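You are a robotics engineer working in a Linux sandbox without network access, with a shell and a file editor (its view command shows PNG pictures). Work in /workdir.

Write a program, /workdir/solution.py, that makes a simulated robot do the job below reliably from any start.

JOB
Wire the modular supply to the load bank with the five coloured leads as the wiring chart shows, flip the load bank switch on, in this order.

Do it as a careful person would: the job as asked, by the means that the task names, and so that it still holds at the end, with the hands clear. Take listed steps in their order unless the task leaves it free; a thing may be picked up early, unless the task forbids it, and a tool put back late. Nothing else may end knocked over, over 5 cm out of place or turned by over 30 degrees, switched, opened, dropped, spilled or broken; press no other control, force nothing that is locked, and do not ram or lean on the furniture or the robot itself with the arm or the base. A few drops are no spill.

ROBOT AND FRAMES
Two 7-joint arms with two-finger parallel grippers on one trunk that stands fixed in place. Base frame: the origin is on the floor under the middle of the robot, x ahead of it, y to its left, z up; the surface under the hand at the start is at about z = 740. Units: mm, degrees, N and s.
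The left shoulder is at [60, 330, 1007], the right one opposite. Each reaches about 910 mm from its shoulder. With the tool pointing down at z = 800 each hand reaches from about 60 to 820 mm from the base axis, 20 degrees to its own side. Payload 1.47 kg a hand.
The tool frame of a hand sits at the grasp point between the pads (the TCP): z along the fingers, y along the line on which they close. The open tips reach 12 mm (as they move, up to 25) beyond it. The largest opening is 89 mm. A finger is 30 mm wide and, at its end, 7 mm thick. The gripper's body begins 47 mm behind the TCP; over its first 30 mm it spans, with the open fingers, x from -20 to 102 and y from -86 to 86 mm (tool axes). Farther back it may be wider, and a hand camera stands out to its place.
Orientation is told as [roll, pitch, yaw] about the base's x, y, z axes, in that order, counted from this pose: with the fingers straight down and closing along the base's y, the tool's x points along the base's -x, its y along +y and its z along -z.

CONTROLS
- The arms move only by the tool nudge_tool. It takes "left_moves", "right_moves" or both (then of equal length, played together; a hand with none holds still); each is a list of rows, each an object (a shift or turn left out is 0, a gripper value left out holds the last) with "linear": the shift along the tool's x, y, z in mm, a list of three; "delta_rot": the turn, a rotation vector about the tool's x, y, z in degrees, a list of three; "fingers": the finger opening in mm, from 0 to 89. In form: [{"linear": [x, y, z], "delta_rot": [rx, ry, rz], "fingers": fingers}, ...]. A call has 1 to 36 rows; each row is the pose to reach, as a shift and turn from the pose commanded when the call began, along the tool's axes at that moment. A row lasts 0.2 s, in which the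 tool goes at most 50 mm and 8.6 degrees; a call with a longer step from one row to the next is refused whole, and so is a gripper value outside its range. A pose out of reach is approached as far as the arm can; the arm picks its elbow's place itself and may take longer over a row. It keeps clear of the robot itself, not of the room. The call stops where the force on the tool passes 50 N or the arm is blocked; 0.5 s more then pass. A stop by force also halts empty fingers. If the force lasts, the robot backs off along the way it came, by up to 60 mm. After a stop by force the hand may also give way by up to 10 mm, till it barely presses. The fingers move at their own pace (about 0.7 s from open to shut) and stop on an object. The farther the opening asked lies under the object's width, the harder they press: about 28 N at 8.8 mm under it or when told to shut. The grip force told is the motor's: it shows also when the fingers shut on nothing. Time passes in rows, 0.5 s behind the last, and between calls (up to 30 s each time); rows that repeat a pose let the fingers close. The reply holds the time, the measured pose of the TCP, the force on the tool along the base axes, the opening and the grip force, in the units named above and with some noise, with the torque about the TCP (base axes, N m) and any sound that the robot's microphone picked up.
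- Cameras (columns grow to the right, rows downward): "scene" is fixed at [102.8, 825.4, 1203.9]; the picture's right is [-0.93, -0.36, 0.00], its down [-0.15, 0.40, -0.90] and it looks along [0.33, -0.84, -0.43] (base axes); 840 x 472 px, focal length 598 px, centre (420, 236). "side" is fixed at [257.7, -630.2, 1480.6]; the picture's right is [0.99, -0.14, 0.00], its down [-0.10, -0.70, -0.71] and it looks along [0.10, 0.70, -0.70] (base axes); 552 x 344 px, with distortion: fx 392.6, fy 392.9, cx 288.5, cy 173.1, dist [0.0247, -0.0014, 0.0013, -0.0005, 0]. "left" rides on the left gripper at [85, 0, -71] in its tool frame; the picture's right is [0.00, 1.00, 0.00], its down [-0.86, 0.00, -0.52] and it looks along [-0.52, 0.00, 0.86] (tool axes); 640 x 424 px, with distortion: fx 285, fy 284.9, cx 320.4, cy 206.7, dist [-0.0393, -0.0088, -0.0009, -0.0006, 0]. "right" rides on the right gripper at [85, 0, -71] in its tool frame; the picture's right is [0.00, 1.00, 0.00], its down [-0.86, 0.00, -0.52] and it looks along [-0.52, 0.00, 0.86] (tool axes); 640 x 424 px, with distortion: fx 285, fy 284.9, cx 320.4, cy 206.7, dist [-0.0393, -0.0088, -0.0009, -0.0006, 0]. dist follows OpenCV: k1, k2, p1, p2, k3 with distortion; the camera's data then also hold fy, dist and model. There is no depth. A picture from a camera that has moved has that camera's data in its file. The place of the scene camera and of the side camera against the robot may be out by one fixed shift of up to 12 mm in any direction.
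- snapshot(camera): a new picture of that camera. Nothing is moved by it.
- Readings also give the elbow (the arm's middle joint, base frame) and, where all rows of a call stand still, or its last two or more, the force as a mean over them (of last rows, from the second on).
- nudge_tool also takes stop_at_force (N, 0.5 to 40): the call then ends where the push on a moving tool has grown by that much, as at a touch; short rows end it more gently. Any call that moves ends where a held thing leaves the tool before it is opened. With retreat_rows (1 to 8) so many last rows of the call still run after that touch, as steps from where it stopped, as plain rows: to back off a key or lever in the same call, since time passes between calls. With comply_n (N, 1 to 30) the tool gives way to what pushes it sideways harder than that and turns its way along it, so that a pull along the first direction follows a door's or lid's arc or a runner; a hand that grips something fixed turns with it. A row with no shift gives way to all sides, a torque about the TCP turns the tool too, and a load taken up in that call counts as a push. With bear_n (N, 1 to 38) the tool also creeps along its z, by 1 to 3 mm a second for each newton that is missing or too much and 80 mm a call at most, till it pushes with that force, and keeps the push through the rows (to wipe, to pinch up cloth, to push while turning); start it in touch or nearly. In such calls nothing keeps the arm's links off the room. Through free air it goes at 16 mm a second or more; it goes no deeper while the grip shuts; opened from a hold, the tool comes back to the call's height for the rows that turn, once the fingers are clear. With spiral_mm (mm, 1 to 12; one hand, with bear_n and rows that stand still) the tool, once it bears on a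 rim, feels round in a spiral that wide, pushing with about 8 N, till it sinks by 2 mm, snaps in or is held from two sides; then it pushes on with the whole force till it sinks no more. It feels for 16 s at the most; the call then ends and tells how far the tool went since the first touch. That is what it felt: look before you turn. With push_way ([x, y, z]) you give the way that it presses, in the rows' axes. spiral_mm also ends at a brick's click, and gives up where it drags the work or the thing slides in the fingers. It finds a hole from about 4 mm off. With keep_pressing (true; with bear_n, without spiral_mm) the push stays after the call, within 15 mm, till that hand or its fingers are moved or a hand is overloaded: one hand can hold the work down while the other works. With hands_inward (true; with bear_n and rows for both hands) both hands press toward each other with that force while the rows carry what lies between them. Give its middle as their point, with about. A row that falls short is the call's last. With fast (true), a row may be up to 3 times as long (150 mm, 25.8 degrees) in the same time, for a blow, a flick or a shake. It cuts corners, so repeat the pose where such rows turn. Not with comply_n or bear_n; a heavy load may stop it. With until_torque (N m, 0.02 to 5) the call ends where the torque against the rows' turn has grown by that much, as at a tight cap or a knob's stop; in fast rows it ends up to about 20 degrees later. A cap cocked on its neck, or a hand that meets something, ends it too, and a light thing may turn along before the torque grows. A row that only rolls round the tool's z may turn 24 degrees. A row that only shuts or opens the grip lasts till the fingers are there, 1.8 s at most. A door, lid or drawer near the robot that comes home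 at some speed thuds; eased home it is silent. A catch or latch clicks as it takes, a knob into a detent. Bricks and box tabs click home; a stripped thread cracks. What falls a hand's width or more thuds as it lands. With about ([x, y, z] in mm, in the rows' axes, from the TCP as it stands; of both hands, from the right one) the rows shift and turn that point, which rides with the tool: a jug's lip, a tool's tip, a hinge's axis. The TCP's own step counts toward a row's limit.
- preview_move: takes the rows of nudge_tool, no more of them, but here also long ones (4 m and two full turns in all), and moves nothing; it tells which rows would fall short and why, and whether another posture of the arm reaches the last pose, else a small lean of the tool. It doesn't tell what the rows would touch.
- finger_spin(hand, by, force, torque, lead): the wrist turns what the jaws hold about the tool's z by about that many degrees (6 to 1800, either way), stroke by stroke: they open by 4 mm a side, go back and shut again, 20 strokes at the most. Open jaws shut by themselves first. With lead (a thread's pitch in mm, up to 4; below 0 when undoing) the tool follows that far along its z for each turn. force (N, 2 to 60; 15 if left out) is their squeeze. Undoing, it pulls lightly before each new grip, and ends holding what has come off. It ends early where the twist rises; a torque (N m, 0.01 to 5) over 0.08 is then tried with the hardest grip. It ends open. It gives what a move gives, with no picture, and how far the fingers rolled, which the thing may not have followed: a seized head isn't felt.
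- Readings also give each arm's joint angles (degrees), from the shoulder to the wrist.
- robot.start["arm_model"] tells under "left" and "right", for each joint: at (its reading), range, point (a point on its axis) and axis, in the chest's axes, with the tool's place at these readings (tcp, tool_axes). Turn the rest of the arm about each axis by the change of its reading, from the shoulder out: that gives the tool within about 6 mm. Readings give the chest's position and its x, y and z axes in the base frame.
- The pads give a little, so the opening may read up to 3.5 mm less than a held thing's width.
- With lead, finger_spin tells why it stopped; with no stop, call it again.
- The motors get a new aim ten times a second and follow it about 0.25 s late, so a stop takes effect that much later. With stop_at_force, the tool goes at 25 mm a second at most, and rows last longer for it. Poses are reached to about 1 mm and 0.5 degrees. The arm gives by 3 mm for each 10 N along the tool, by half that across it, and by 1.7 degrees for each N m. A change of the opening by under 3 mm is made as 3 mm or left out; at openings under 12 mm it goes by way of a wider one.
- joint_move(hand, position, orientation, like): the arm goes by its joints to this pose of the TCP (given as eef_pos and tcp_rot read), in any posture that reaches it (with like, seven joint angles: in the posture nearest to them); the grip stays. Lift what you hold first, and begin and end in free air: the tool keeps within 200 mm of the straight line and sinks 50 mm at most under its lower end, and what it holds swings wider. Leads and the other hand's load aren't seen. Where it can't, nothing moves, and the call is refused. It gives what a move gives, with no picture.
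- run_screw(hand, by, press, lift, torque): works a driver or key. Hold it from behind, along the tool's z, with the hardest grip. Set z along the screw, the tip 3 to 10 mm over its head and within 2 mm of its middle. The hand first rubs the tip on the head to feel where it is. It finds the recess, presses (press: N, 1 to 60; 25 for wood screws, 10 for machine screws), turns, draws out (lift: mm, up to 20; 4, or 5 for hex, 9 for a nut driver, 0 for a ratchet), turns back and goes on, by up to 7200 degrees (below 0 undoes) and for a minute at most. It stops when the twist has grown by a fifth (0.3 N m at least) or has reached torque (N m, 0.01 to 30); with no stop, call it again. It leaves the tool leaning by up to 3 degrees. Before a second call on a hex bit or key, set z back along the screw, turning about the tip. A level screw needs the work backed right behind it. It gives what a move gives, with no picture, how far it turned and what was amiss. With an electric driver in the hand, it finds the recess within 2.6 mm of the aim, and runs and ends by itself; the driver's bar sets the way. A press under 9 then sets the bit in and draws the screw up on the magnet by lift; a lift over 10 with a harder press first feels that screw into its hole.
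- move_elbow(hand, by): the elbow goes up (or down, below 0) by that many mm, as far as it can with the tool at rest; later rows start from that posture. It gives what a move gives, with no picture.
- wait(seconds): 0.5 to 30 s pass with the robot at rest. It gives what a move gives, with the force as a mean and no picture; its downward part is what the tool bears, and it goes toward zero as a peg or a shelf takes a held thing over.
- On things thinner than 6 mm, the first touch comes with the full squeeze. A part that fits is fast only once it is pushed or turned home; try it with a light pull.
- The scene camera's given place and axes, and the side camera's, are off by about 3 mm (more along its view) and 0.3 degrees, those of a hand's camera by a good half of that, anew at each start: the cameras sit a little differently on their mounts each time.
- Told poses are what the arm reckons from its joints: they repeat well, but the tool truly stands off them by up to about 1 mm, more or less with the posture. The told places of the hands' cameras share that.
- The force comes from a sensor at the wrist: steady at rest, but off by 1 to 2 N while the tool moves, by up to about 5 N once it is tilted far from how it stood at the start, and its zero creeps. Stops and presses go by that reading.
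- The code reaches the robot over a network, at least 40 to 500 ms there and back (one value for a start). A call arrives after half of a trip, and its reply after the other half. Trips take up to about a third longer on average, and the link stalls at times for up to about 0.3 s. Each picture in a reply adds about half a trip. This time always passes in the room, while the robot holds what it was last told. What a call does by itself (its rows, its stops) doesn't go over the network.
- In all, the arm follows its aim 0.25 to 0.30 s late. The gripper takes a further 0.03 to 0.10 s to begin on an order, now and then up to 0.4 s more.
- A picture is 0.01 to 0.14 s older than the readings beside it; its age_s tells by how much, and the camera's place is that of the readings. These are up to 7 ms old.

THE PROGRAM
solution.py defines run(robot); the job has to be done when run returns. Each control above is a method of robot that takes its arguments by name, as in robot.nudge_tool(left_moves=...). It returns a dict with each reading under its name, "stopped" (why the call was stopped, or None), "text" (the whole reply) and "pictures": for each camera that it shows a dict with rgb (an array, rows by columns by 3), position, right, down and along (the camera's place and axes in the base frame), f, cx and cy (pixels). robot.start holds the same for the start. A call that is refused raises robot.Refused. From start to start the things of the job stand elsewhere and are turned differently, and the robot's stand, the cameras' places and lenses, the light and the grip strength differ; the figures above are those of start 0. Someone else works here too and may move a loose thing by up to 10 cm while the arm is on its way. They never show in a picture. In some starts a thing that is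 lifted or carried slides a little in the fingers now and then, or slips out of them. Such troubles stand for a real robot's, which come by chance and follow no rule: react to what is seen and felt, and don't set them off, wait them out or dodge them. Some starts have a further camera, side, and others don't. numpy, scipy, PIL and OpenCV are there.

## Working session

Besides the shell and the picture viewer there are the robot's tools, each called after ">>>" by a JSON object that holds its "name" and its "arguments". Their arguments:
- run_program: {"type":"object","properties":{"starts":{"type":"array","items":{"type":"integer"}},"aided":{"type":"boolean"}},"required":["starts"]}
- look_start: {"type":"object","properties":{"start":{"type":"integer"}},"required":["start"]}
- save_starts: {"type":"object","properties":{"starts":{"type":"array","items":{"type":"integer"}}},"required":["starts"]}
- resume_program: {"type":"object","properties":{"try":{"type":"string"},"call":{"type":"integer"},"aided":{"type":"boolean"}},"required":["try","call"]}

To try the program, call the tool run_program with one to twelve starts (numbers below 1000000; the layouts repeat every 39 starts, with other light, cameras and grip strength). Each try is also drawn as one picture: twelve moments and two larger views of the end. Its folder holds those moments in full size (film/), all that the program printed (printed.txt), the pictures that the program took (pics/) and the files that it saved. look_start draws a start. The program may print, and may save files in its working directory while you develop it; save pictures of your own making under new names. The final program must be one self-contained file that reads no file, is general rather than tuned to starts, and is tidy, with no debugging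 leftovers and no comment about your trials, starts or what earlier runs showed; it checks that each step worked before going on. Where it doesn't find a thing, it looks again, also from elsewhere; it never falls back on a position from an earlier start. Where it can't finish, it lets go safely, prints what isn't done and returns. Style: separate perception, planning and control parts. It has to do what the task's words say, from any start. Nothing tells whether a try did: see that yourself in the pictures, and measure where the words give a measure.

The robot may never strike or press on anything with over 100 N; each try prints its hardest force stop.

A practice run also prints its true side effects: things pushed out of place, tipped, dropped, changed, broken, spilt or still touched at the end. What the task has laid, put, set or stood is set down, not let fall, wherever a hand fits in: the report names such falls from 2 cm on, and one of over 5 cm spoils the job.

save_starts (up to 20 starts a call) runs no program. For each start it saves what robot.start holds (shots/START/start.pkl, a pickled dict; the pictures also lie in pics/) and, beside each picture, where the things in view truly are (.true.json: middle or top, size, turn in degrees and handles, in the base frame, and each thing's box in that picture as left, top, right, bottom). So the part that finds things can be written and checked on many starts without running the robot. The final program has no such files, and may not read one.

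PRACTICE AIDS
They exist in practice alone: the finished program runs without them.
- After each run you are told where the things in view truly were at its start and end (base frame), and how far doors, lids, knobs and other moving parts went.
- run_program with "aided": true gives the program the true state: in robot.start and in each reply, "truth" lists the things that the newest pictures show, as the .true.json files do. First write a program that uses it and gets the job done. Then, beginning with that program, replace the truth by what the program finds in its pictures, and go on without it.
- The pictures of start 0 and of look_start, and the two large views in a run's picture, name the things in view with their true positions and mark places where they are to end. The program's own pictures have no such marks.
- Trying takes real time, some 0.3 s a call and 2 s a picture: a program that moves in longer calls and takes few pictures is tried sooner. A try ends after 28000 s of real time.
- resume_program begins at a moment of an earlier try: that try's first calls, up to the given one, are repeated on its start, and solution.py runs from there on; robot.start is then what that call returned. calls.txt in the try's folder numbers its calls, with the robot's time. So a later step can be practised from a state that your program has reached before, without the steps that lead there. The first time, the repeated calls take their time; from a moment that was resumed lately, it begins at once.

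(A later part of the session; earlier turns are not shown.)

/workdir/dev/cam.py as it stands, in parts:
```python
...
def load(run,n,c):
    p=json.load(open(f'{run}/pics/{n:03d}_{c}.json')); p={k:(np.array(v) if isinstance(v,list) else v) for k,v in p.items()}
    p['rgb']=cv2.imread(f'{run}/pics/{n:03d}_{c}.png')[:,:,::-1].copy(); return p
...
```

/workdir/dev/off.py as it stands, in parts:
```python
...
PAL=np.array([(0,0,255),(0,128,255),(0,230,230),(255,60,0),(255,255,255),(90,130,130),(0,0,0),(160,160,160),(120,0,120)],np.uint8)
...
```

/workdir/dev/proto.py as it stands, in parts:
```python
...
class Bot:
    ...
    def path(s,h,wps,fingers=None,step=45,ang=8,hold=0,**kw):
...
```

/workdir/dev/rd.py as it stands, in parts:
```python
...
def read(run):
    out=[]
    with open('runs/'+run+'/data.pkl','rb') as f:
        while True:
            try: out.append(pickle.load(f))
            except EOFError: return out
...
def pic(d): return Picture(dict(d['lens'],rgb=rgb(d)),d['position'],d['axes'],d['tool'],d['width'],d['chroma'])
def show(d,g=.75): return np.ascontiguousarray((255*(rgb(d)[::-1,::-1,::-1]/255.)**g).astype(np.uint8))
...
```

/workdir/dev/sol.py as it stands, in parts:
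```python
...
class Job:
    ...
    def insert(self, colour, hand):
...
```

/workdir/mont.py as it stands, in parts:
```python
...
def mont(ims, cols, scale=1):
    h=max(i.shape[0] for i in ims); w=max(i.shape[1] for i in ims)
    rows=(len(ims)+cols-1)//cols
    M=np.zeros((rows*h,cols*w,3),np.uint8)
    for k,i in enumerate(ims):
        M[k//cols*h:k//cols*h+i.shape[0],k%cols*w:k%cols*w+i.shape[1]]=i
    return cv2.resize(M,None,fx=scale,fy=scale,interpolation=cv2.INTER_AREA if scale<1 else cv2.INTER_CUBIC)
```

```bash
cd /workdir && python3 - <<'E'
import pickle,numpy as np
S=pickle.load(open('shots/0/start.pkl','rb'))
for h in('left','right'):
    m=S['arm_model'][h]
    print(h,m if not isinstance(m,dict) else {k:v for k,v in m.items()})
E
grep '^    mv' runs/009_start0/log.txt | grep ' left ' | grep 'survey left \[-45\|stopped' | cut -c8-200 | head -90
```

```text
left {'at': [86.62, -34.6, -47.16, 111.17, -24.66, 93.59, -136.56], 'range': [[-175.0, 175.0], [-116.0, 118.0], [-175.0, 175.0], [-3.0, 181.0], [-175.0, 175.0], [-95.0, 178.0], [-175.0, 175.0]], 'point': [[60.0, 330.0, 0.0], [60.0, 330.0, 0.0], [50.2, 496.1, 241.2], [90.3, 469.0, 261.4], [357.8, 260.8, 353.3], [357.8, 260.8, 353.3], [413.1, 208.6, 256.3]], 'axis': [[0.0, 0.0, -1.0], [0.9983, 0.059, 0.0], [0.0335, -0.5669, -0.8231], [0.6432, 0.6426, -0.4164], [-0.7254, 0.6854, -0.0629], [0.6868, 0.7269, 0.0001], [-0.0002, 0.0, 1.0]], 'slides': [False, False, False, False, False, False, False], 'tcp': [413.1, 208.6, 106.5], 'tool_axes': [[-1.0, -0.0011, -0.0002], [-0.0011, 1.0, 0.0], [0.0002, 0.0, -1.0]]}
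right {'at': [58.49, -21.03, -19.65, 109.09, -6.89, 90.82, -140.09], 'range': [[-175.0, 175.0], [-116.0, 118.0], [-175.0, 175.0], [-3.0, 181.0], [-175.0, 175.0], [-95.0, 178.0], [-175.0, 175.0]], 'point': [[60.0, -330.0, 0.0], [60.0, -330.0, 0.0], [5.0, -419.7, 273.5], [44.2, -389.5, 291.2], [311.9, -177.5, 373.0], [311.9, -177.5, 373.0], [370.1, -128.6, 276.0]], 'axis': [[0.0, 0.0, 1.0], [-0.8525, 0.5227, 0.0], [-0.1876, -0.306, 0.9334], [-0.6389, 0.7598, 0.1207], [0.7664, 0.6422, 0.0142], [-0.6423, 0.7665, 0.0007], [-0.0005, 0.0005, -1.0]], 'slides': [False, False, False, False, False, False, False], 'tcp': [370.0, -128.5, 126.2], 'tool_axes': [[-1.0, -0.0008, 0.0005], [-0.0008, 1.0, 0.0005], [-0.0005, 0.0005, -1.0]]}
14.9 survey left [-45. 200. 275.   0.  12.   0.] err [ 0.4 -0.4  0.2 -0.2  0.  -0.2] F [-0.1  0.4  0.2] w 88.9 J7 -147.5  
53.4 insert left [-14.7 185.8  64.2   0.    0.    0. ] err [-13.4  -0.3   0.1  -0.2   0.1   0.1] F [ 0.1  0.1 -0.3] w 17.2 J7 -172.9  stopped in row 1 (left hand): the force on the tool changed
78.2 survey left [-45. 200. 275.   0.  12.   0.] err [-0.6 -0.1  0.5  0.1 -0.3  0. ] F [0.3 0.5 0.1] w 88.9 J7 -163.6  
106.7 insert left [-14.3 154.7  63.8   0.    0.    0. ] err [-14.2  -0.2   0.5   0.2  -0.2  -0.1] F [0.5 0.1 0.1] w 17.2 J7 -167.5  stopped in row 1 (left hand): the force on the tool changed b
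120.9 survey left [-45. 200. 275.   0.  12.   0.] err [-0.6  0.8 -1.1 -0.2  0.1  0. ] F [0.1 0.5 0.2] w 88.9 J7 -165.1  
155.2 survey left [-45. 200. 275.   0.  12.   0.] err [ 0.   0.3 -0.5 -0.3  0.3 -0.3] F [0.  0.4 0.4] w 88.4 J7 -164.8  
195.5 insert left [-12.9 126.   62.7   0.    0.    0. ] err [-17.   -0.3  -0.6  -0.3   0.2  -0.2] F [-0.1  0.1  0.4] w 17.2 J7 -157.9  stopped in row 1 (left hand): the force on the tool change
223.6 survey left [-45. 200. 275.   0.  12.   0.] err [-0.5 -0.2  0.9  0.   0.   0.2] F [0.2 0.4 0.5] w 88.9 J7 -168.2  
315.8 survey left [-45. 200. 275.   0.  12.   0.] err [-0.1 -0.1  1.   0.2  0.1  0.2] F [0.3 0.7 0.7] w 88.4 J7 -166.7  
352.9 survey left [-45. 200. 275.   0.  12.   0.] err [-0.8 -0.4  1.   0.1  0.1  0. ] F [0.6 0.4 0.2] w 88.9 J7 -166.4  
390.8 insert left [-13.5  95.1  62.2   0.    0.    0. ] err [-16.2  -0.8   0.2   0.    0.4   0.2] F [-0.1  0.4 -0.6] w 17.2 J7 -155.1  stopped in row 1 (left hand): the force on the tool change
413.3 survey left [-45. 200. 275.   0.  12.   0.] err [-0.6  0.9  0.1 -0.3 -0.4  0. ] F [0.7 0.5 0.4] w 88.9 J7 -167.8  
445.4 survey left [-45. 200. 275.   0.  12.   0.] err [-0.8  0.3  0.  -0.2 -0.1  0. ] F [0.6 0.6 0.4] w 88.9 J7 -166.8  
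477.9 survey left [-45. 200. 275.   0.  12.   0.] err [-1.1  0.5  0.2  0.1  0.   0.1] F [0.7 0.5 0.4] w 88.9 J7 -166.2  
509.9 survey left [-45. 200. 275.   0.  12.   0.] err [-0.2  0.6  0.3  0.2 -0.1  0. ] F [0.7 0.6 0.7] w 88.9 J7 -166.3  
542.6 survey left [-45. 200. 275.   0.  12.   0.] err [-0.6  0.7  1.   0.   0.1 -0.1] F [0.6 0.2 0.4] w 88.9 J7 -166.0  
574.9 survey left [-45. 200. 275.   0.  12.   0.] err [-0.5  0.8  0.4  0.2 -0.1  0.1] F [0.8 0.2 0.4] w 88.9 J7 -165.4  
607.3 survey left [-45. 200. 275.   0.  12.   0.] err [-0.6  0.2  0.9 -0.1 -0.3 -0.1] F [0.9 0.5 0.5] w 88.4 J7 -165.1  
648.6 insert left [-14.7  64.3  63.1   0.    0.    0. ] err [-13.4   0.8   0.5   0.1  -0.1  -0.1] F [0.6 0.2 0. ] w 16.7 J7 -155.0  stopped in row 1 (left hand): the force on the tool changed b
676.5 survey left [-45. 200. 275.   0.  12.   0.] err [-1.5  0.2  0.  -0.2 -0.2 -0.1] F [1.2 0.4 0.1] w 88.9 J7 -166.6  
709.6 survey left [-45. 200. 275.   0.  12.   0.] err [-1.8  0.1 -0.6 -0.3  0.  -0.4] F [1.5 0.4 0.5] w 88.9 J7 -166.4  
723.0 survey left [-45. 200. 275.   0.  12.   0.] err [-1.6  1.6 -0.3 -0.5  0.  -0.1] F [0.8 0.1 0.5] w 88.9 J7 -166.0  
749.7 survey left [-45. 200. 275.   0.  12.   0.] err [-2.2  0.7  0.6 -0.2 -0.2 -0.1] F [1.2 0.  0.6] w 88.4 J7 -165.4  
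765.2 survey left [-45. 200. 275.   0.  12.   0.] err [-2.1 -0.5 -0.2 -0.2 -0.1 -0.3] F [ 0.7 -0.1  0.4] w 88.9 J7 -165.3  
779.9 survey left [-45. 200. 275.   0.  12.   0.] err [-1.5 -0.8  0.5 -0.6  0.2 -0.5] F [0.8 0.2 0.4] w 88.4 J7 -165.6  
806.7 survey left [-45. 200. 275.   0.  12.   0.] err [-1.9 -1.   1.2 -0.3  0.3 -0.6] F [0.9 0.3 0.1] w 88.9 J7 -165.4  
831.3 survey left [-45. 200. 275.   0.  12.   0.] err [-0.6  0.9 -0.4 -0.1  0.1  0.4] F [1.3 0.5 0. ] w 88.9 J7 -164.2  
863.2 survey left [-45. 200. 275.   0.  12.   0.] err [-0.9 -0.2  0.   0.2 -0.2  0.3] F [0.7 0.8 0.3] w 88.9 J7 -163.4  
889.3 survey left [-45. 200. 275.   0.  12.   0.] err [-0.4  0.2 -1.1  0.1 -0.1  0.3] F [1.2 0.4 0.5] w 88.4 J7 -163.2  
924.7 survey left [-45. 200. 275.   0.  12.   0.] err [-1.1 -0.2 -1.3  0.2 -0.1  0.1] F [1.  0.1 0.3] w 88.9 J7 -161.9  
956.8 survey left [-45. 200. 275.   0.  12.   0.] err [-0.8 -0.5 -0.9  0.2 -0.1  0.3] F [0.8 0.6 0.3] w 88.4 J7 -159.7  
990.3 survey left [-45. 200. 275.   0.  12.   0.] err [-0.9 -0.2 -1.5  0.3 -0.2  0.3] F [0.9 0.6 0.2] w 88.9 J7 -156.3  
1022.6 survey left [-45. 200. 275.   0.  12.   0.] err [-0.9 -0.3 -1.4  0.2 -0.2  0.1] F [ 1.   0.3 -0.1] w 88.9 J7 -151.8  
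1055.1 survey left [-45. 200. 275.   0.  12.   0.] err [-0.6 -0.7 -0.5  0.2  0.1  0.3] F [0.7 0.6 0.5] w 88.9 J7 -147.5  
1089.0 survey left [-45. 200. 275.   0.  12.   0.] err [-0.7 -0.2 -1.1  0.3  0.   0.4] F [0.8 0.2 0.3] w 88.9 J7 -143.0  
1121.4 survey left [-45. 200. 275.   0.  12.   0.] err [-0.2 -0.4 -1.   0.2  0.2  0.2] F [1.  0.2 0.2] w 88.4 J7 -139.6  
1153.6 survey left [-45. 200. 275.   0.  12.   0.] err [-0.2 -0.3 -0.8  0.1  0.   0.3] F [0.9 0.2 0.3] w 88.4 J7 -135.3  
1186.0 survey left [-45. 200. 275.   0.  12.   0.] err [-0.9 -0.9 -1.1  0.   0.1  0.2] F [0.8 0.3 0. ] w 88.9 J7 -132.2  
1218.1 survey left [-45. 200. 275.   0.  12.   0.] err [-0.3 -0.6 -1.  -0.1  0.   0.1] F [0.4 0.5 0.2] w 88.9 J7 -129.3  
1252.2 survey left [-45. 200. 275.   0.  12.   0.] err [-0.5 -0.3 -0.6  0.   0.   0.3] F [1.  0.3 0.2] w 88.4 J7 -126.1  
1285.9 survey left [-45. 200. 275.   0.  12.   0.] err [-0.4 -0.1 -0.9  0.2 -0.2  0.2] F [0.7 0.2 0.3] w 88.9 J7 -123.2  
1318.0 survey left [-45. 200. 275.   0.  12.   0.] err [-0.7 -0.4 -0.5  0.  -0.1  0.2] F [1.  0.3 0.4] w 88.4 J7 -120.7  
1350.1 survey left [-45. 200. 275.   0.  12.   0.] err [-0.5 -0.7  0.   0.2  0.   0.4] F [ 0.5 -0.1  0.3] w 88.9 J7 -117.9  
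1374.7 survey left [-45. 200. 275.   0.  12.   0.] err [-0.5 -0.5  0.3 -0.2 -0.3  0.1] F [1.  0.4 0.4] w 88.9 J7 -115.5  
1407.7 survey left [-45. 200. 275.   0.  12.   0.] err [-0.6 -0.4  0.4  0.  -0.1  0.3] F [0.7 0.1 0.4] w 88.4 J7 -112.7  
1440.5 survey left [-45. 200. 275.   0.  12.   0.] err [-0.3 -0.3  0.6  0.  -0.1  0.3] F [0.7 0.6 0.6] w 88.4 J7 -110.4  
1465.4 survey left [-45. 200. 275.   0.  12.   0.] err [-0.4 -0.6  0.3  0.1  0.2  0.1] F [0.9 0.3 0.1] w 88.9 J7 -109.8  
1496.6 survey left [-45. 200. 275.   0.  12.   0.] err [-0.5 -0.3  0.5  0.1  0.2  0.1] F [-0.1 -0.1  0.8] w 88.4 J7 -109.8  
1527.8 survey left [-45. 200. 275.   0.  12.   0.] err [-0.8 -0.7  0.1 -0.2  0.2  0. ] F [0.5 0.2 0.3] w 88.4 J7 -109.9  
1559.1 survey left [-45. 200. 275.   0.  12.   0.] err [-0.2  0.1  0.  -0.1  0.2  0. ] F [0.8 0.4 0.5] w 88.9 J7 -109.9  
1590.3 survey left [-45. 200. 275.   0.  12.   0.] err [-0.8 -0.6  0.   0.   0.   0.1] F [0.2 0.5 0.4] w 88.4 J7 -109.8  
1624.7 survey left [-45. 200. 275.   0.  12.   0.] err [-0.9 -0.8  0.1 -0.1  0.3  0.1] F [0.4 0.4 0.6] w 88.9 J7 -109.7  
1658.4 survey left [-45. 200. 275.   0.  12.   0.] err [-0.8 -0.6  0.1  0.2 -0.1  0.2] F [0.6 0.5 0.7] w 88.9 J7 -110.6  
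1692.5 survey left [-45. 200. 275.   0.  12.   0.] err [-0.3 -0.8  0.6  0.   0.2  0.3] F [0.3 0.7 0.5] w 88.4 J7 -110.6  
1723.9 survey left [-45. 200. 275.   0.  12.   0.] err [-0.6 -0.7  0.6 -0.1  0.1  0.3] F [0.2 1.1 0.2] w 88.9 J7 -108.9  
1756.3 survey left [-45. 200. 275.   0.  12.   0.] err [-0.4 -0.7  0.4  0.   0.   0.2] F [0.5 0.3 0.5] w 88.4 J7 -109.0  
1788.6 survey left [-45. 200. 275.   0.  12.   0.] err [-0.2 -0.9  0.8  0.1  0.3  0.2] F [0.1 0.2 0.5] w 88.4 J7 -109.0  
1822.2 survey left [-45. 200. 275.   0.  12.   0.] err [-1.  -0.8  0.4  0.2  0.   0.2] F [0.1 0.4 0.4] w 88.9 J7 -110.5  
1855.5 survey left [-45. 200. 275.   0.  12.   0.] err [-0.5 -0.7  0.8 -0.1  0.1  0.1] F [0.3 0.  0. ] w 88.9 J7 -109.1  
1888.7 survey left [-45. 200. 275.   0.  12.   0.] err [-0.2 -0.9  1.   0.   0.3  0.1] F [0.4 0.3 0.5] w 88.9 J7 -109.2  
1921.1 survey left [-45. 200. 275.   0.  12.   0.] err [-0.1 -0.5  0.9  0.3  0.2  0.3] F [0.4 0.3 0.4] w 88.9 J7 -109.0  
1953.7 survey left [-45. 200. 275.   0.  12.   0.] err [ 0.  -0.6  0.5  0.   0.1  0.3] F [0.6 0.4 0.5] w 88.9 J7 -109.0  
1986.4 survey left [-45. 200. 275.   0.  12.   0.] err [-0.6 -0.5  1.1  0.3  0.2  0.2] F [0.3 0.7 1. ] w 88.9 J7 -109.0  
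2018.8 survey left [-45. 200. 275.   0.  12.   0.] err [-0.2 -0.4  0.8  0.   0.3  0.3] F [0.9 0.  0.4] w 88.4 J7 -109.0  
2052.6 survey left [-45. 200. 275.   0.  12.   0.] err [-0.5 -0.8  1.   0.1  0.2  0.4] F [ 1.  -0.1  0.6] w 88.9 J7 -108.8  
```

```bash
cd /workdir && grep -n 'PIC.*insert' runs/009_start0/log.txt | head -24 | tr '\n' ';'; python3 dev/rd.py 009_start0 17,18,28,45,46,55,64,73,74,75,83 4 0.6; grep -v '^    mv' runs/009_start0/log.txt | grep -v 'SEAT_GAP' | cut -c1-210 | sed -n '128,160p'
```

```text
60:  PIC 17 insert left;74:  PIC 18 insert right;119:  PIC 28 insert left;203:  PIC 45 insert left;219:  PIC 46 insert right;264:  PIC 55 insert right;359:  PIC 64 insert right;417:  PIC 75 insert left;432:  PIC 76 insert right;474:  PIC 85 insert right;516:  PIC 94 insert right;558:  PIC 103 insert right;600:  PIC 112 insert right;642:  PIC 121 insert right;684:  PIC 130 insert right;737:  PIC 141 insert left;753:  PIC 142 insert right;803:  PIC 151 insert right;1050:  PIC 208 insert right;1094:  PIC 217 insert right;1138:  PIC 226 insert right;1182:  PIC 235 insert right;1226:  PIC 244 insert right;1270:  PIC 253 insert right;  PIC 63 take right
CORRECT True <plug [-112.1  -79.9   10.8] h 329.8 p 0.0 s 0.94> TRUE [-111.8  -79.7   12. ] h -31.0 tilt 88 z [743.0, 760.0]
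TAKE 17.20 <yellow ready right [-118.1  -76.4   35.     0.     0.   -30.2] cost 0.53 along 7.0>
  PIC 64 insert right
PLUG_IN_HAND <plug [-37.6 -64.8  62.3] h 0.0 p 0.0 s 0.35> yellow tool [-44.6 -64.8  83.9   0.    0.1   0. ] TRUE [-35.8 -64.7  61. ] h 0.0 tilt 90 z [793.0, 808.0]
PUSH_HOME True 
INSERT True yellow right
  PIC 65 check_seats left
  PIC 66 check_seats right
  PIC 67 survey left
  PIC 68 survey right
  PIC 69 survey left
  PIC 70 survey right
NEXT_COLOUR white set() o:[-200.  313.] o:[-259. -150.] w:[-163.  272.] w:[-177. -189.]
  PIC 71 choose_grasps left
PLUG_IN_VIEW [<plug [-162.8  271.6    7. ] h 79.5 p 0.0 s 1.04>, .] TRUE [-162.8  273.3    7. ] h 80.0 tilt 90 z [740.0, 754.0]
  PIC 72 choose_grasps right
PLUG_IN_VIEW [<plug [-176.9 -188.8    7. ] h 278.0 p 0.0 s 1.04>, .] TRUE [-175.8 -187.7    7. ] h -82.0 tilt 90 z [740.0, 754.0]
CHOOSE_GRASPS [<white ready left [-164.   264.7   31.3    0.     0.    79.5] cost 0.00 along 7.0>, <white ready right [-177.8 -181.8   31.3    0.     0.   -82. ] cost 0.00 along 7.0>] 
  PIC 73 take left
CORRECT True <plug [-163.   271.8    7. ] h 79.5 p 0.0 s 0.94> TRUE [-162.8  273.3    7. ] h 80.0 tilt 90 z [740.0, 754.0]
TAKE 16.70 <white ready left [-164.3  264.9   31.3    0.     0.    79.5] cost 0.00 along 7.0>
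  PIC 74 take right
CORRECT True <plug [-176.9 -188.8    7. ] h 278.0 p 0.0 s 0.94> TRUE [-175.8 -188.7    7. ] h -81.0 tilt 90 z [740.0, 754.0]
TAKE 17.20 <white ready right [-177.8 -181.8   31.3    0.     0.   -82. ] cost 0.00 along 7.0>
  PIC 75 insert left
PLUG_IN_HAND <plug [-37.   94.5  61.8] h 0.2 p 0.0 s 0.40> white tool [-43.9  94.5  85.3   0.    0.3   0.2] TRUE [-35.8  95.3  61. ] h 0.0 tilt 90 z [794.0, 808.0]
PUSH_HOME True 
INSERT True white left
  PIC 76 insert right
PLUG_IN_HAND None white tool [-44.6 -95.4  84.   -0.2  -0.1   0. ] TRUE [-36.8 -94.7  60. ] h 0.0 tilt 90 z [793.0, 807.0]
INSERT False white right
RESTING_PLACE <plug [ -73.5 -102.2    7. ] h 360.0 p 0.0 s 0.00> 
```

```bash
cd /workdir && cat > dev/crop.py <<'E'
import sys; sys.path.insert(0,'dev')
from rd import *
run,sel,cols=sys.argv[1],list(map(int,sys.argv[2].split(','))),int(sys.argv[3]); x0,y0,x1,y1=map(int,sys.argv[4].split(',')); k=float(sys.argv[5]); D=read(run); ims=[]
for i in sel:
    im=cv2.resize(show(D[i])[y0:y1,x0:x1],None,fx=k,fy=k,interpolation=cv2.INTER_CUBIC); cv2.putText(im,str(i),(5,20),0,.7,(0,255,0),2); ims.append(im)
    if len(sys.argv)>6: ims.append(cv2.resize(PAL[pic(D[i]).labels][::-1,::-1][y0:y1,x0:x1],None,fx=k,fy=k,interpolation=cv2.INTER_NEAREST))
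cv2.imwrite('v/a.png',mont(ims,cols,1))
E
python3 dev/crop.py 009_start0 17,18,55,64,75,76,85,141 4 260,70,380,270 2.6
```

```text
(no output)
```

View /workdir/v/a.png

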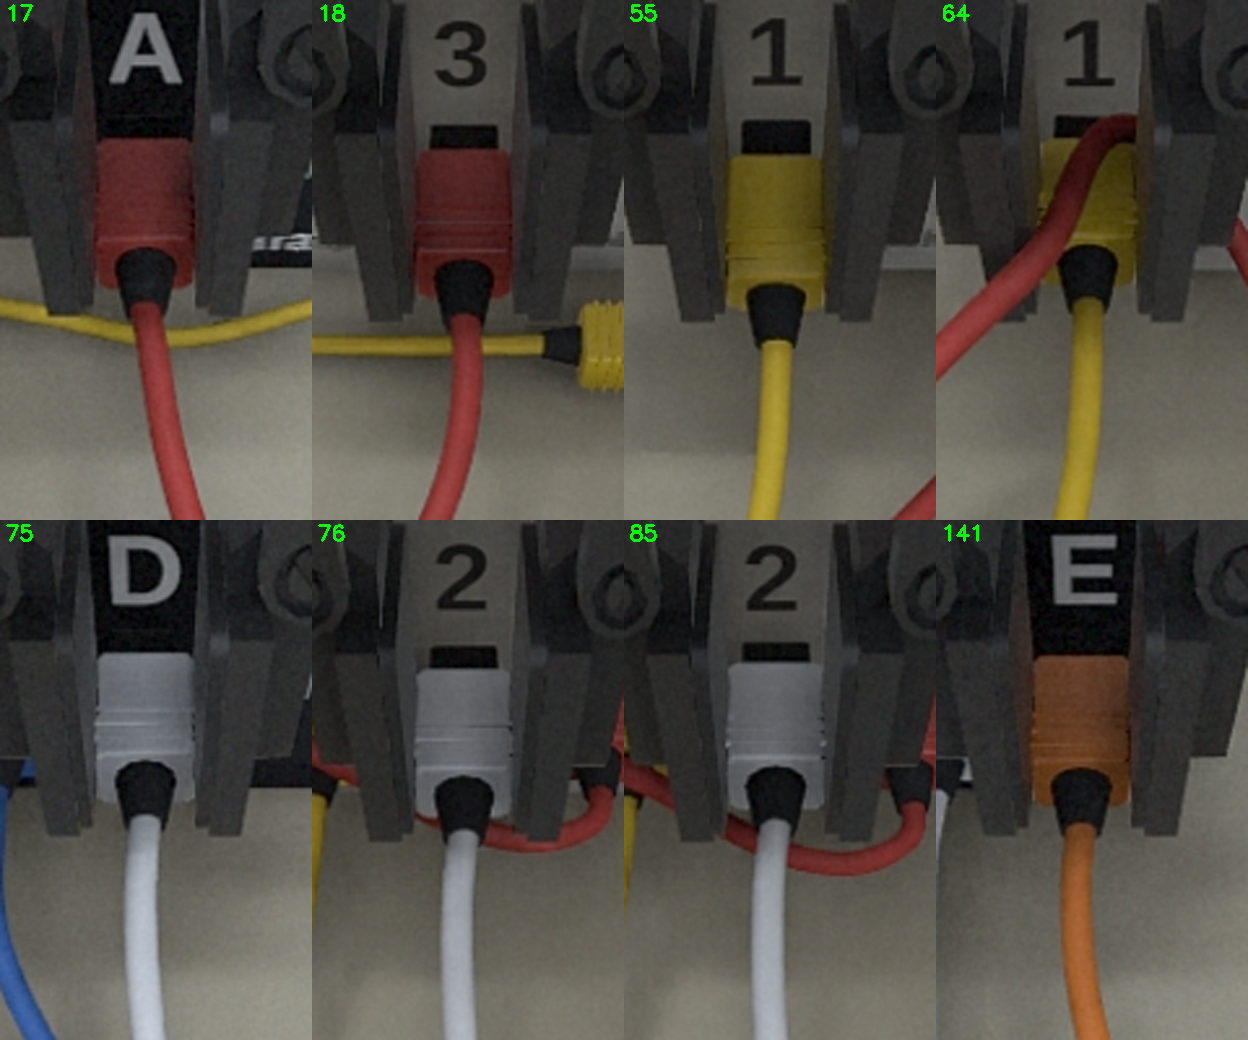

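```bash
cd /workdir && sed -n '255,352p' runs/009_start0/log.txt | grep '^    mv' | cut -c8-190; grep -n "push_home" runs/009_start0/log.txt | sed -n '9,20p;58,90p' | cut -c12-170
```

```text
230.2 take right [-74.4 -54.4  86.3   0.    0.  -21. ] err [ 0.4 -0.2 -0.5  0.   0.   0. ] F [ 0.1 -0.2 -0.3] w 25.5 J7 -99.3  
231.4 take right [-74.5 -54.5  71.3   0.    0.  -21.4] err [ 0.7 -0.3 -0.3  0.   0.  -0.1] F [ 0.2 -0.1  0.1] w 25.5 J7 -97.2  
234.2 close_on right [-74.5 -54.5  31.3   0.    0.  -21.4] err [ 1.9 -1.7  1.   0.  -0.1 -0.1] F [ 1.3 -1.5  1.6] w 26.0 J7 -93.2  stopped in row 2 (right hand): the force on the tool
235.7 grip right [-72.7 -56.2  32.3   0.   -0.1 -21.5] err [ 0.  -0.1  0.1 -0.1  0.1  0.1] F [ 0.8 -0.9  2.1] w 17.2 J7 -93.2  
240.4 connect right [-44.5 -65.3  84.    0.    0.    0. ] err [-0.2  0.1 -0.5  0.1 -0.1  0.1] F [-0.3 -0.4 -0.3] w 16.7 J7 -120.4  
242.4 insert right [-37.5 -65.3  67.7   0.    0.    0. ] err [-0.6  0.1 -0.7  0.1 -0.1  0.1] F [ 0.1 -0.3 -0.3] w 16.7 J7 -119.2  
243.5 trim right [-36.9 -65.3  68.4   0.    0.    0. ] err [-0.2  0.1 -0.4  0.1 -0.1  0.1] F [ 0.  -0.4 -0.4] w 16.7 J7 -119.3  
245.1 insert right [-14.9 -65.3  68.4   0.    0.    0. ] err [-10.2  -0.1  -1.    0.    0.3   0.2] F [-0.2 -0.3  0. ] w 16.7 J7 -120.3  stopped in row 1 (right hand): the force on the
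246.2 push_home right [-21.2 -65.4  68.4   0.    0.3   0.2] err [-3.8  0.1 -0.6 -0.2  0.5  0. ] F [-6.8 -2.1 -0.7] w 16.7 J7 -120.6  
247.3 push_home right [-17.2 -65.8  69.2   0.    0.3   0.2] err [-7.7  0.6 -1.4 -0.3  0.8  0.2] F [-12.5  -2.5   0.7] w 16.7 J7 -120.9  
248.4 push_home right [-13.2 -66.1  70.4   0.    0.3   0.2] err [-11.4   1.   -3.1  -0.4   1.3   0.3] F [-18.8  -3.3   1.6] w 16.7 J7 -121.3  
249.5 push_home right [ -9.2 -66.6  71.8   0.    0.3   0.2] err [-15.1   1.5  -4.3  -0.5   1.9   0.4] F [-23.1  -3.    0.5] w 16.7 J7 -121.8  
250.6 push_home right [ -5.2 -67.1  72.9   0.    0.3   0.2] err [-18.9   2.1  -5.2  -0.6   2.4   0.4] F [-30.1  -4.2   1. ] w 17.2 J7 -122.2  
251.7 push_home right [ -1.2 -67.7  74.2   0.    0.3   0.2] err [-22.8   2.9  -6.2  -0.7   2.9   0.6] F [-34.8  -4.    1.1] w 17.2 J7 -122.6  
252.8 push_home right [  2.3 -68.3  75.3   0.    0.3   0.2] err [-26.1   3.5  -7.4  -0.8   2.9   0.7] F [-37.6  -2.9   1.2] w 17.2 J7 -122.7  
253.9 push_home right [  4.2 -68.7  76.1   0.    0.3   0.2] err [-28.    3.8  -8.2  -0.7   3.    0.9] F [-37.2  -1.9   0.9] w 17.2 J7 -123.0  
255.0 push_home right [  6.3 -69.   76.8   0.    0.3   0.2] err [-30.    4.1  -8.8  -0.8   3.2   1.1] F [-38.   -1.1   1.8] w 17.2 J7 -123.2  
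256.1 push_home right [  8.  -69.2  77.7   0.    0.3   0.2] err [-30.9   4.4  -9.8  -0.9   3.3   1.1] F [-37.6  -1.    0.8] w 17.2 J7 -123.3  
257.2 push_home right [  9.8 -69.3  78.4   0.    0.3   0.2] err [-31.8   4.4 -10.8  -0.9   3.4   1.3] F [-38.5  -1.1   2.2] w 17.2 J7 -123.5  
258.3 push_home right [ 11.2 -69.5  79.3   0.    0.3   0.2] err [-33.1   4.6 -11.7  -0.9   3.5   1.3] F [-38.7  -0.6   1.7] w 17.2 J7 -123.6  
259.4 ease_off right [-20.9 -64.9  67.6   0.    0.    0. ] err [-2.5  0.1 -0.6 -0.2  0.1  0. ] F [-3.1  0.1 -2.2] w 17.2 J7 -120.0  
260.3 insert right [-34.9 -64.9  67.6   0.    0.    0. ] err [ 0.7  0.   0.8 -0.2 -0.3 -0.2] F [ 0.4 -0.5  0.1] w 17.2 J7 -119.0  
261.4 insert right [-37.5 -65.3  70.7   0.    0.    0. ] err [-0.2  0.2  0.8 -0.2 -0.3 -0.2] F [ 0.3 -0.1 -0.3] w 17.2 J7 -119.2  
262.5 trim right [-37.3 -65.4  69.9   0.    0.    0. ] err [-0.5  0.5  0.5 -0.2 -0.3 -0.2] F [-0.2 -0.3 -0.1] w 17.2 J7 -119.1  
264.2 insert right [-15.3 -65.4  69.9   0.    0.    0. ] err [-8.3  0.1  0.5 -0.2 -0.3 -0.2] F [-0.7 -0.2 -0.5] w 17.2 J7 -119.9  stopped in row 1 (right hand): the force on the tool 
265.3 push_home right [-19.7 -65.3  71.3  -0.2  -0.3  -0.2] err [-3.8  0.  -0.7 -0.1  0.5  0.3] F [-7.3 -1.7  0.7] w 17.2 J7 -120.4  
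266.4 push_home right [-15.7 -65.6  72.4  -0.2  -0.3  -0.2] err [-7.6  0.3 -1.7 -0.3  0.9  0.4] F [-12.8  -3.2   1.6] w 17.2 J7 -120.8  
267.5 push_home right [-11.7 -66.1  73.8  -0.2  -0.3  -0.2] err [-11.5   0.9  -3.1  -0.5   1.5   0.4] F [-19.1  -3.6   2.6] w 17.2 J7 -121.1  
268.6 push_home right [ -7.7 -66.6  75.5  -0.2  -0.3  -0.2] err [-15.3   1.4  -4.4  -0.5   2.    0.4] F [-23.5  -3.    0.3] w 17.2 J7 -121.5  
269.8 push_home right [ -3.7 -67.1  76.6  -0.2  -0.3  -0.2] err [-19.    2.1  -5.3  -0.6   2.6   0.5] F [-30.1  -4.1   1.5] w 17.2 J7 -121.9  
270.9 push_home right [  0.3 -67.7  77.9  -0.2  -0.3  -0.2] err [-22.9   2.8  -6.4  -0.7   3.    0.6] F [-35.1  -4.2   1.6] w 17.2 J7 -122.3  
272.0 push_home right [  3.6 -68.3  79.2  -0.2  -0.3  -0.2] err [-26.1   3.4  -7.6  -0.8   3.4   0.9] F [-38.1  -3.7   2.5] w 17.2 J7 -122.8  
273.1 push_home right [  5.2 -68.9  80.2  -0.2  -0.3  -0.2] err [-27.6   3.9  -8.5  -0.7   3.5   1.1] F [-37.9  -2.4   1.5] w 17.2 J7 -123.1  
274.2 push_home right [  7.  -69.2  81.   -0.2  -0.3  -0.2] err [-29.3   4.1  -9.3  -0.7   3.6   1.3] F [-37.9  -0.8   0.4] w 17.2 J7 -123.3  
275.3 push_home right [  8.7 -69.3  81.5  -0.2  -0.3  -0.2] err [-30.5   4.2  -9.6  -0.9   3.7   1.3] F [-38.7  -1.5   2.7] w 17.2 J7 -123.3  
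276.4 push_home right [ 10.  -69.6  82.5  -0.2  -0.3  -0.2] err [-31.3   4.4 -10.5  -0.9   3.8   1.4] F [-38.6  -0.8   2.1] w 17.2 J7 -123.6  
277.5 push_home right [ 11.3 -69.7  83.4  -0.2  -0.3  -0.2] err [-32.3   4.5 -11.5  -0.8   3.9   1.5] F [-37.9   0.1   0.4] w 17.2 J7 -123.7  
278.6 ease_off right [-20.1 -65.2  71.9   0.    0.    0. ] err [-2.1  0.1 -0.8  0.1  0.5  0.3] F [-3.9 -0.4 -0.9] w 17.2 J7 -121.2  
279.6 insert right [-34.1 -65.2  71.9   0.    0.    0. ] err [-0.1 -0.3  0.2  0.1  0.1  0.2] F [ 0.  -0.3 -0.4] w 17.2 J7 -120.4  
280.9 insert right [-37.5 -65.3  64.7   0.    0.    0. ] err [ 0.  -0.2  0.7  0.1  0.1  0.2] F [ 0.5 -0.1 -0.3] w 17.2 J7 -119.7  
282.0 trim right [-37.5 -65.   64.    0.    0.    0. ] err [ 0.1 -0.4  0.3  0.1  0.1  0.2] F [ 0.3 -0.4 -0.3] w 17.2 J7 -119.6  
283.8 insert right [-15.5 -65.   64.    0.    0.    0. ] err [-5.9  0.7 -0.2  0.1  0.1  0.2] F [-0.4 -0.1 -0.4] w 17.2 J7 -120.4  stopped in row 1 (right hand): the force on the tool 
284.9 push_home right [-17.5 -64.3  64.7   0.1   0.1   0.2] err [-3.8 -0.3 -0.7 -0.1  0.5  0.2] F [-7.2 -0.8  0.7] w 17.2 J7 -120.9  
286.0 push_home right [-13.5 -64.4  65.9   0.1   0.1   0.2] err [-7.7  0.  -2.1 -0.1  0.8  0. ] F [-11.6  -1.6   1. ] w 17.2 J7 -120.9  
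287.1 push_home right [ -9.5 -64.7  67.1   0.1   0.1   0.2] err [-11.5   0.4  -3.1  -0.3   1.3   0.2] F [-18.6  -2.6   1. ] w 17.2 J7 -121.3  
288.2 push_home right [ -5.5 -65.1  68.4   0.1   0.1   0.2] err [-15.4   0.9  -4.3  -0.4   1.7   0.3] F [-24.   -2.7   1. ] w 17.2 J7 -121.7  
289.3 push_home right [ -1.5 -65.5  69.6   0.1   0.1   0.2] err [-19.2   1.3  -5.4  -0.5   2.2   0.4] F [-30.5  -3.4   1.8] w 17.2 J7 -122.1  
290.4 push_home right [  2.5 -66.   71.1   0.1   0.1   0.2] err [-23.    1.8  -6.7  -0.5   2.7   0.5] F [-34.8  -3.3  -0.1] w 17.2 J7 -122.6  
291.5 push_home right [  6.  -66.5  71.9   0.1   0.1   0.2] err [-25.5   2.3  -7.8  -0.6   2.9   0.6] F [-37.3  -3.8   1.4] w 17.2 J7 -122.8  
292.6 push_home right [  8.  -67.   72.8   0.1   0.1   0.2] err [-27.4   2.7  -8.7  -0.6   3.2   0.8] F [-36.9  -2.3   0.5] w 17.2 J7 -123.1  
293.7 push_home right [ 10.3 -67.4  73.5   0.1   0.1   0.2] err [-29.    2.9  -9.8  -0.6   3.2   1. ] F [-37.5  -0.4   0.2] w 17.2 J7 -123.5  
294.8 push_home right [ 12.3 -67.5  74.    0.1   0.1   0.2] err [-29.7   3.  -10.9  -0.7   3.3   1.1] F [-37.2  -0.5  -0.1] w 17.2 J7 -123.6  
295.9 push_home right [ 14.4 -67.5  74.5   0.1   0.1   0.2] err [-31.3   2.9 -11.5  -0.7   3.4   1.1] F [-37.3  -0.3  -0.4] w 17.2 J7 -123.6  
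297.0 push_home right [ 16.4 -67.6  74.9   0.1   0.1   0.2] err [-33.1   2.9 -12.2  -0.7   3.2   1.2] F [-39.9  -1.4   1.7] w 17.2 J7 -123.6  
298.1 ease_off right [-15.7 -64.7  62.7   0.    0.    0. ] err [-1.6 -0.5 -0.6  0.1  0.2  0.1] F [-2.5  0.6 -1.5] w 17.2 J7 -120.5  
299.0 insert right [-29.7 -64.7  62.7   0.    0.    0. ] err [ 0.4 -1.   0.6  0.  -0.2 -0.1] F [ 0.1 -0.5 -0.2] w 17.2 J7 -119.5  
300.1 insert right [-44.5 -65.3  84.    0.    0.    0. ] err [ 0.1 -0.6  0.9  0.  -0.1 -0.1] F [ 0.5 -0.1 -0.2] w 17.2 J7 -120.9  
306.4 set_down right [-134.9  -97.8   53.3    0.     0.     0. ] err [10.7  3.7  6.3  0.6 -0.9 -0.5] F [4.  2.1 0.2] w 17.2 J7 -121.0  stopped in row 4 (right hand): the force on the 
308.4 set_down right [-124.3  -94.1   31.3    0.6   -0.9   -0.5] err [3.8 0.9 8.  0.  0.1 0.2] F [2.8 1.4 0.8] w 16.7 J7 -116.3  stopped in row 1 (right hand): the force on the tool c
309.9 grip right [-120.5  -93.2   39.3    0.6   -0.8   -0.3] err [-0.9 -0.3 -0.6  0.1  0.   0. ] F [0.9 0.8 0.6] w 25.5 J7 -116.1  
311.4 rise right [-120.9  -93.5  135.     0.     0.    -0.3] err [-1.1 -0.6 -1.  -0.2  0.1  0.1] F [ 0.3 -0.4  0.1] w 26.0 J7 -147.1  
313.5 check_seats left [-25. 125. 135.   0.   0.   0.] err [-0.5 -0.6  0.2  0.1  0.4  0.4] F [0.2 0.6 0.2] w 88.4 J7 -157.5  
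313.5 check_seats right [ -25. -125.  135.    0.    0.    0.] err [-0.4 -1.1 -1.9 -0.3  0.2 -0.2] F [ 0.1 -0.2  0. ] w 88.9 J7 -134.9  
315.8 survey left [-45. 200. 275.   0.  12.   0.] err [-0.1 -0.1  1.   0.2  0.1  0.2] F [0.3 0.7 0.7] w 88.4 J7 -166.7  
315.8 survey right [ -45. -200.  275.    0.   12.    0.] err [-0.4 -0.  -1.1 -0.2  0.2  0.1] F [-0.1 -0.5  0. ] w 88.9 J7 -163.1  
317.8 survey left [-117.8  200.   275.     0.    12.     0. ] err [-0.5 -0.3  0.8  0.2  0.1  0.2] F [-0.1  0.5  0.7] w 88.4 J7 -161.3  
317.8 survey right [-117.8 -200.   275.     0.    12.     0. ] err [-0.4 -0.3 -0.6 -0.2  0.2  0. ] F [ 0.4 -0.6  0.1] w 88.9 J7 -172.6  
320.7 choose_grasps left [-110.  330.  240.    0.    0.    0.] err [-1.1 -0.   1.3 -0.1  0.2  0.3] F [0.3 0.5 0.5] w 26.4 J7 -172.1  
320.7 choose_grasps right [ -66.1 -108.1  135.     0.     0.   -32. ] err [-1.3  0.1 -1.  -0.4  0.  -0.1] F [-0.1  0.   0.1] w 25.5 J7 -124.8  
322.4 take right [-117.7  -76.6   86.3    0.     0.   -31. ] err [-1.8 -0.7 -1.7 -0.1  0.   0. ] F [ 0.2 -0.1 -0.1] w 25.5 J7 -122.7  
107.8 push_home left [-24.5 154.5  65.3   0.2  -0.2  -0.1] err [-2.   0.1 -1.1  0.1  0.2  0. ] F [-4.6 -0.2  2.4] w 17.2 J7 -167.9  
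109.0 push_home left [-20.5 154.5  66.9   0.2  -0.2  -0.1] err [-4.9  0.2 -2.4  0.2  0.7 -0.1] F [-8.2 -0.4  0.2] w 17.2 J7 -168.3  
110.0 push_home left [-16.5 154.4  68.    0.2  -0.2  -0.1] err [-7.3  0.6 -3.4  0.2  1.2 -0.1] F [-12.5  -0.1   1. ] w 17.2 J7 -168.8  
111.2 push_home left [-12.5 154.4  69.2   0.2  -0.2  -0.1] err [-7.4  0.8 -4.6  0.2  1.2 -0.1] F [-10.1  -0.1  -2.3] w 17.2 J7 -169.3 heard: snap 
196.6 push_home left [-25.9 125.7  63.2  -0.3   0.2  -0.2] err [-1.3 -0.3  0.6  0.   0.2 -0.1] F [-3.  -0.2  1.6] w 17.2 J7 -158.3  
197.7 push_home left [-21.9 125.7  64.6  -0.3   0.2  -0.2] err [-3.8 -0.3 -0.6  0.1  0.6 -0.2] F [-8.2  0.2  2.4] w 17.2 J7 -158.5  
198.8 push_home left [-17.9 125.7  66.2  -0.3   0.2  -0.2] err [-7.1 -0.5 -2.   0.2  1.  -0.3] F [-10.8  -0.3   0.4] w 17.2 J7 -158.9  
199.9 push_home left [-13.9 125.7  67.3  -0.3   0.2  -0.2] err [-9.  -0.5 -2.8  0.3  1.3 -0.3] F [-16.2   0.6   3. ] w 17.2 J7 -158.9  
201.0 push_home left [ -9.9 125.8  69.1  -0.3   0.2  -0.2] err [-12.6  -0.6  -4.3   0.4   1.9  -0.4] F [-21.    0.4   2.4] w 17.2 J7 -159.2  
202.1 push_home left [ -5.9 125.8  70.7  -0.3   0.2  -0.2] err [-13.2  -0.7  -5.9   0.4   1.9  -0.1] F [-20.8   0.2  -0.7] w 17.2 J7 -159.1 heard: snap 
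211.7 push_home right [ -21.1 -185.    64.7    0.    -0.1    0.1] err [-3.8 -0.2 -0.1 -0.1  0.4  0.1] F [-2.4  0.6 -0.9] w 16.7 J7 -141.8  
212.8 push_home right [ -17.1 -184.9   65.4    0.    -0.1    0.1] err [-6.8 -0.4 -0.7 -0.2  0.9  0.2] F [-8.7  1.1  0.5] w 16.7 J7 -142.0  
297.0 push_home right [ 16.4 -67.6  74.9   0.1   0.1   0.2] err [-33.1   2.9 -12.2  -0.7   3.2   1.2] F [-39.9  -1.4   1.7] w 17.2 J7 -123.6  
339.8 push_home right [-26.3 -65.4  62.   -0.1   0.2   0. ] err [-1.7  0.3 -0.2  0.1  0.3  0.1] F [-4.7 -0.5  0.1] w 17.2 J7 -166.0  
340.9 push_home right [-22.3 -65.5  63.   -0.1   0.2   0. ] err [-3.9  0.4 -1.  -0.2  0.7  0.1] F [-10.1  -1.8   1.4] w 17.2 J7 -166.0  
342.0 push_home right [-18.3 -65.8  64.3  -0.1   0.2   0. ] err [-6.6  0.7 -2.1 -0.2  1.1  0.3] F [-14.   -1.1   1.4] w 17.2 J7 -166.4  
343.1 push_home right [-14.3 -65.9  65.7  -0.1   0.2   0. ] err [-8.3  0.8 -3.4 -0.2  1.3  0.3] F [-15.2  -1.1   0. ] w 17.2 J7 -166.6  
344.2 push_home right [-10.3 -66.1  66.7  -0.1   0.2   0. ] err [-9.7  1.  -4.  -0.3  1.6  0.3] F [-17.6  -1.8  -0.3] w 17.2 J7 -166.8 heard: snap 
391.9 push_home left [-25.7  94.4  63.2   0.    0.4   0.2] err [-2.4  0.3  0.3  0.1  0.2 -0.1] F [-3.6 -0.3  1. ] w 17.2 J7 -155.5  
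393.0 push_home left [-21.7  94.3  64.5   0.    0.4   0.2] err [-4.2  0.3 -0.8  0.2  0.7 -0.1] F [-7.8  0.3  0.8] w 17.2 J7 -155.8  
394.1 push_home left [-17.7  94.4  65.7   0.    0.4   0.2] err [-7.   0.5 -1.9  0.3  1.1 -0.2] F [-12.5   0.2   1.5] w 17.2 J7 -156.1  
395.2 push_home left [-13.7  94.4  67.1   0.    0.4   0.2] err [-8.1  0.2 -3.1  0.3  1.2 -0.2] F [-11.3   0.2  -0.5] w 17.2 J7 -156.3  
396.3 push_home left [-9.7 94.4 67.9  0.   0.4  0.2] err [-9.7  0.3 -3.9  0.4  1.5 -0.3] F [-15.4   0.4  -0.5] w 17.2 J7 -156.6 heard: snap 
649.7 push_home left [-24.2  65.1  64.6   0.1  -0.1  -0.1] err [-3.8 -0.  -0.8  0.1  0.5 -0.1] F [-5.   0.4  1. ] w 16.7 J7 -155.3  
650.8 push_home left [-20.2  65.2  65.9   0.1  -0.1  -0.1] err [-5.7 -0.2 -2.   0.2  0.8 -0.1] F [-8.8  0.   1.1] w 16.7 J7 -155.6  
652.0 push_home left [-16.2  65.2  67.1   0.1  -0.1  -0.1] err [-8.9 -0.6 -2.9  0.3  1.3 -0.2] F [-13.6   0.7   2.4] w 16.7 J7 -155.9  
653.1 push_home left [-12.2  65.3  68.7   0.1  -0.1  -0.1] err [-11.5  -0.4  -4.3   0.4   1.7  -0.3] F [-17.3   0.3   0.8] w 16.7 J7 -156.4  
654.2 push_home left [-8.2 65.3 69.9  0.1 -0.1 -0.1] err [-15.3  -0.4  -5.2   0.5   2.2  -0.5] F [-22.2   1.1   1.7] w 16.7 J7 -156.7  
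655.3 push_home left [-4.2 65.5 71.4  0.1 -0.1 -0.1] err [-15.1  -0.8  -6.4   0.6   2.5  -0.3] F [-22.6   1.6   0.5] w 17.2 J7 -156.9 heard: snap 
665.0 push_home right [ -23.2 -155.2   65.    -0.2   -0.1    0. ] err [-3.3 -0.2 -0.5 -0.1  0.5  0. ] F [-4.9  0.1 -1.8] w 16.7 J7 -171.6  
666.0 push_home right [ -19.2 -155.2   65.6   -0.2   -0.1    0. ] err [-5.3  0.1 -0.8 -0.1  0.8  0.1] F [-9.5  0.2  0.5] w 16.7 J7 -172.0  
667.1 push_home right [ -15.2 -155.2   66.7   -0.2   -0.1    0. ] err [-7.9  0.2 -1.9 -0.2  1.2  0.2] F [-14.6   0.    1. ] w 16.7 J7 -172.3  
668.3 push_home right [ -11.2 -155.2   68.    -0.2   -0.1    0. ] err [-8.1  0.2 -3.3 -0.2  1.3  0.2] F [-12.7   0.2  -2.7] w 16.7 J7 -172.8 heard: snap 
```

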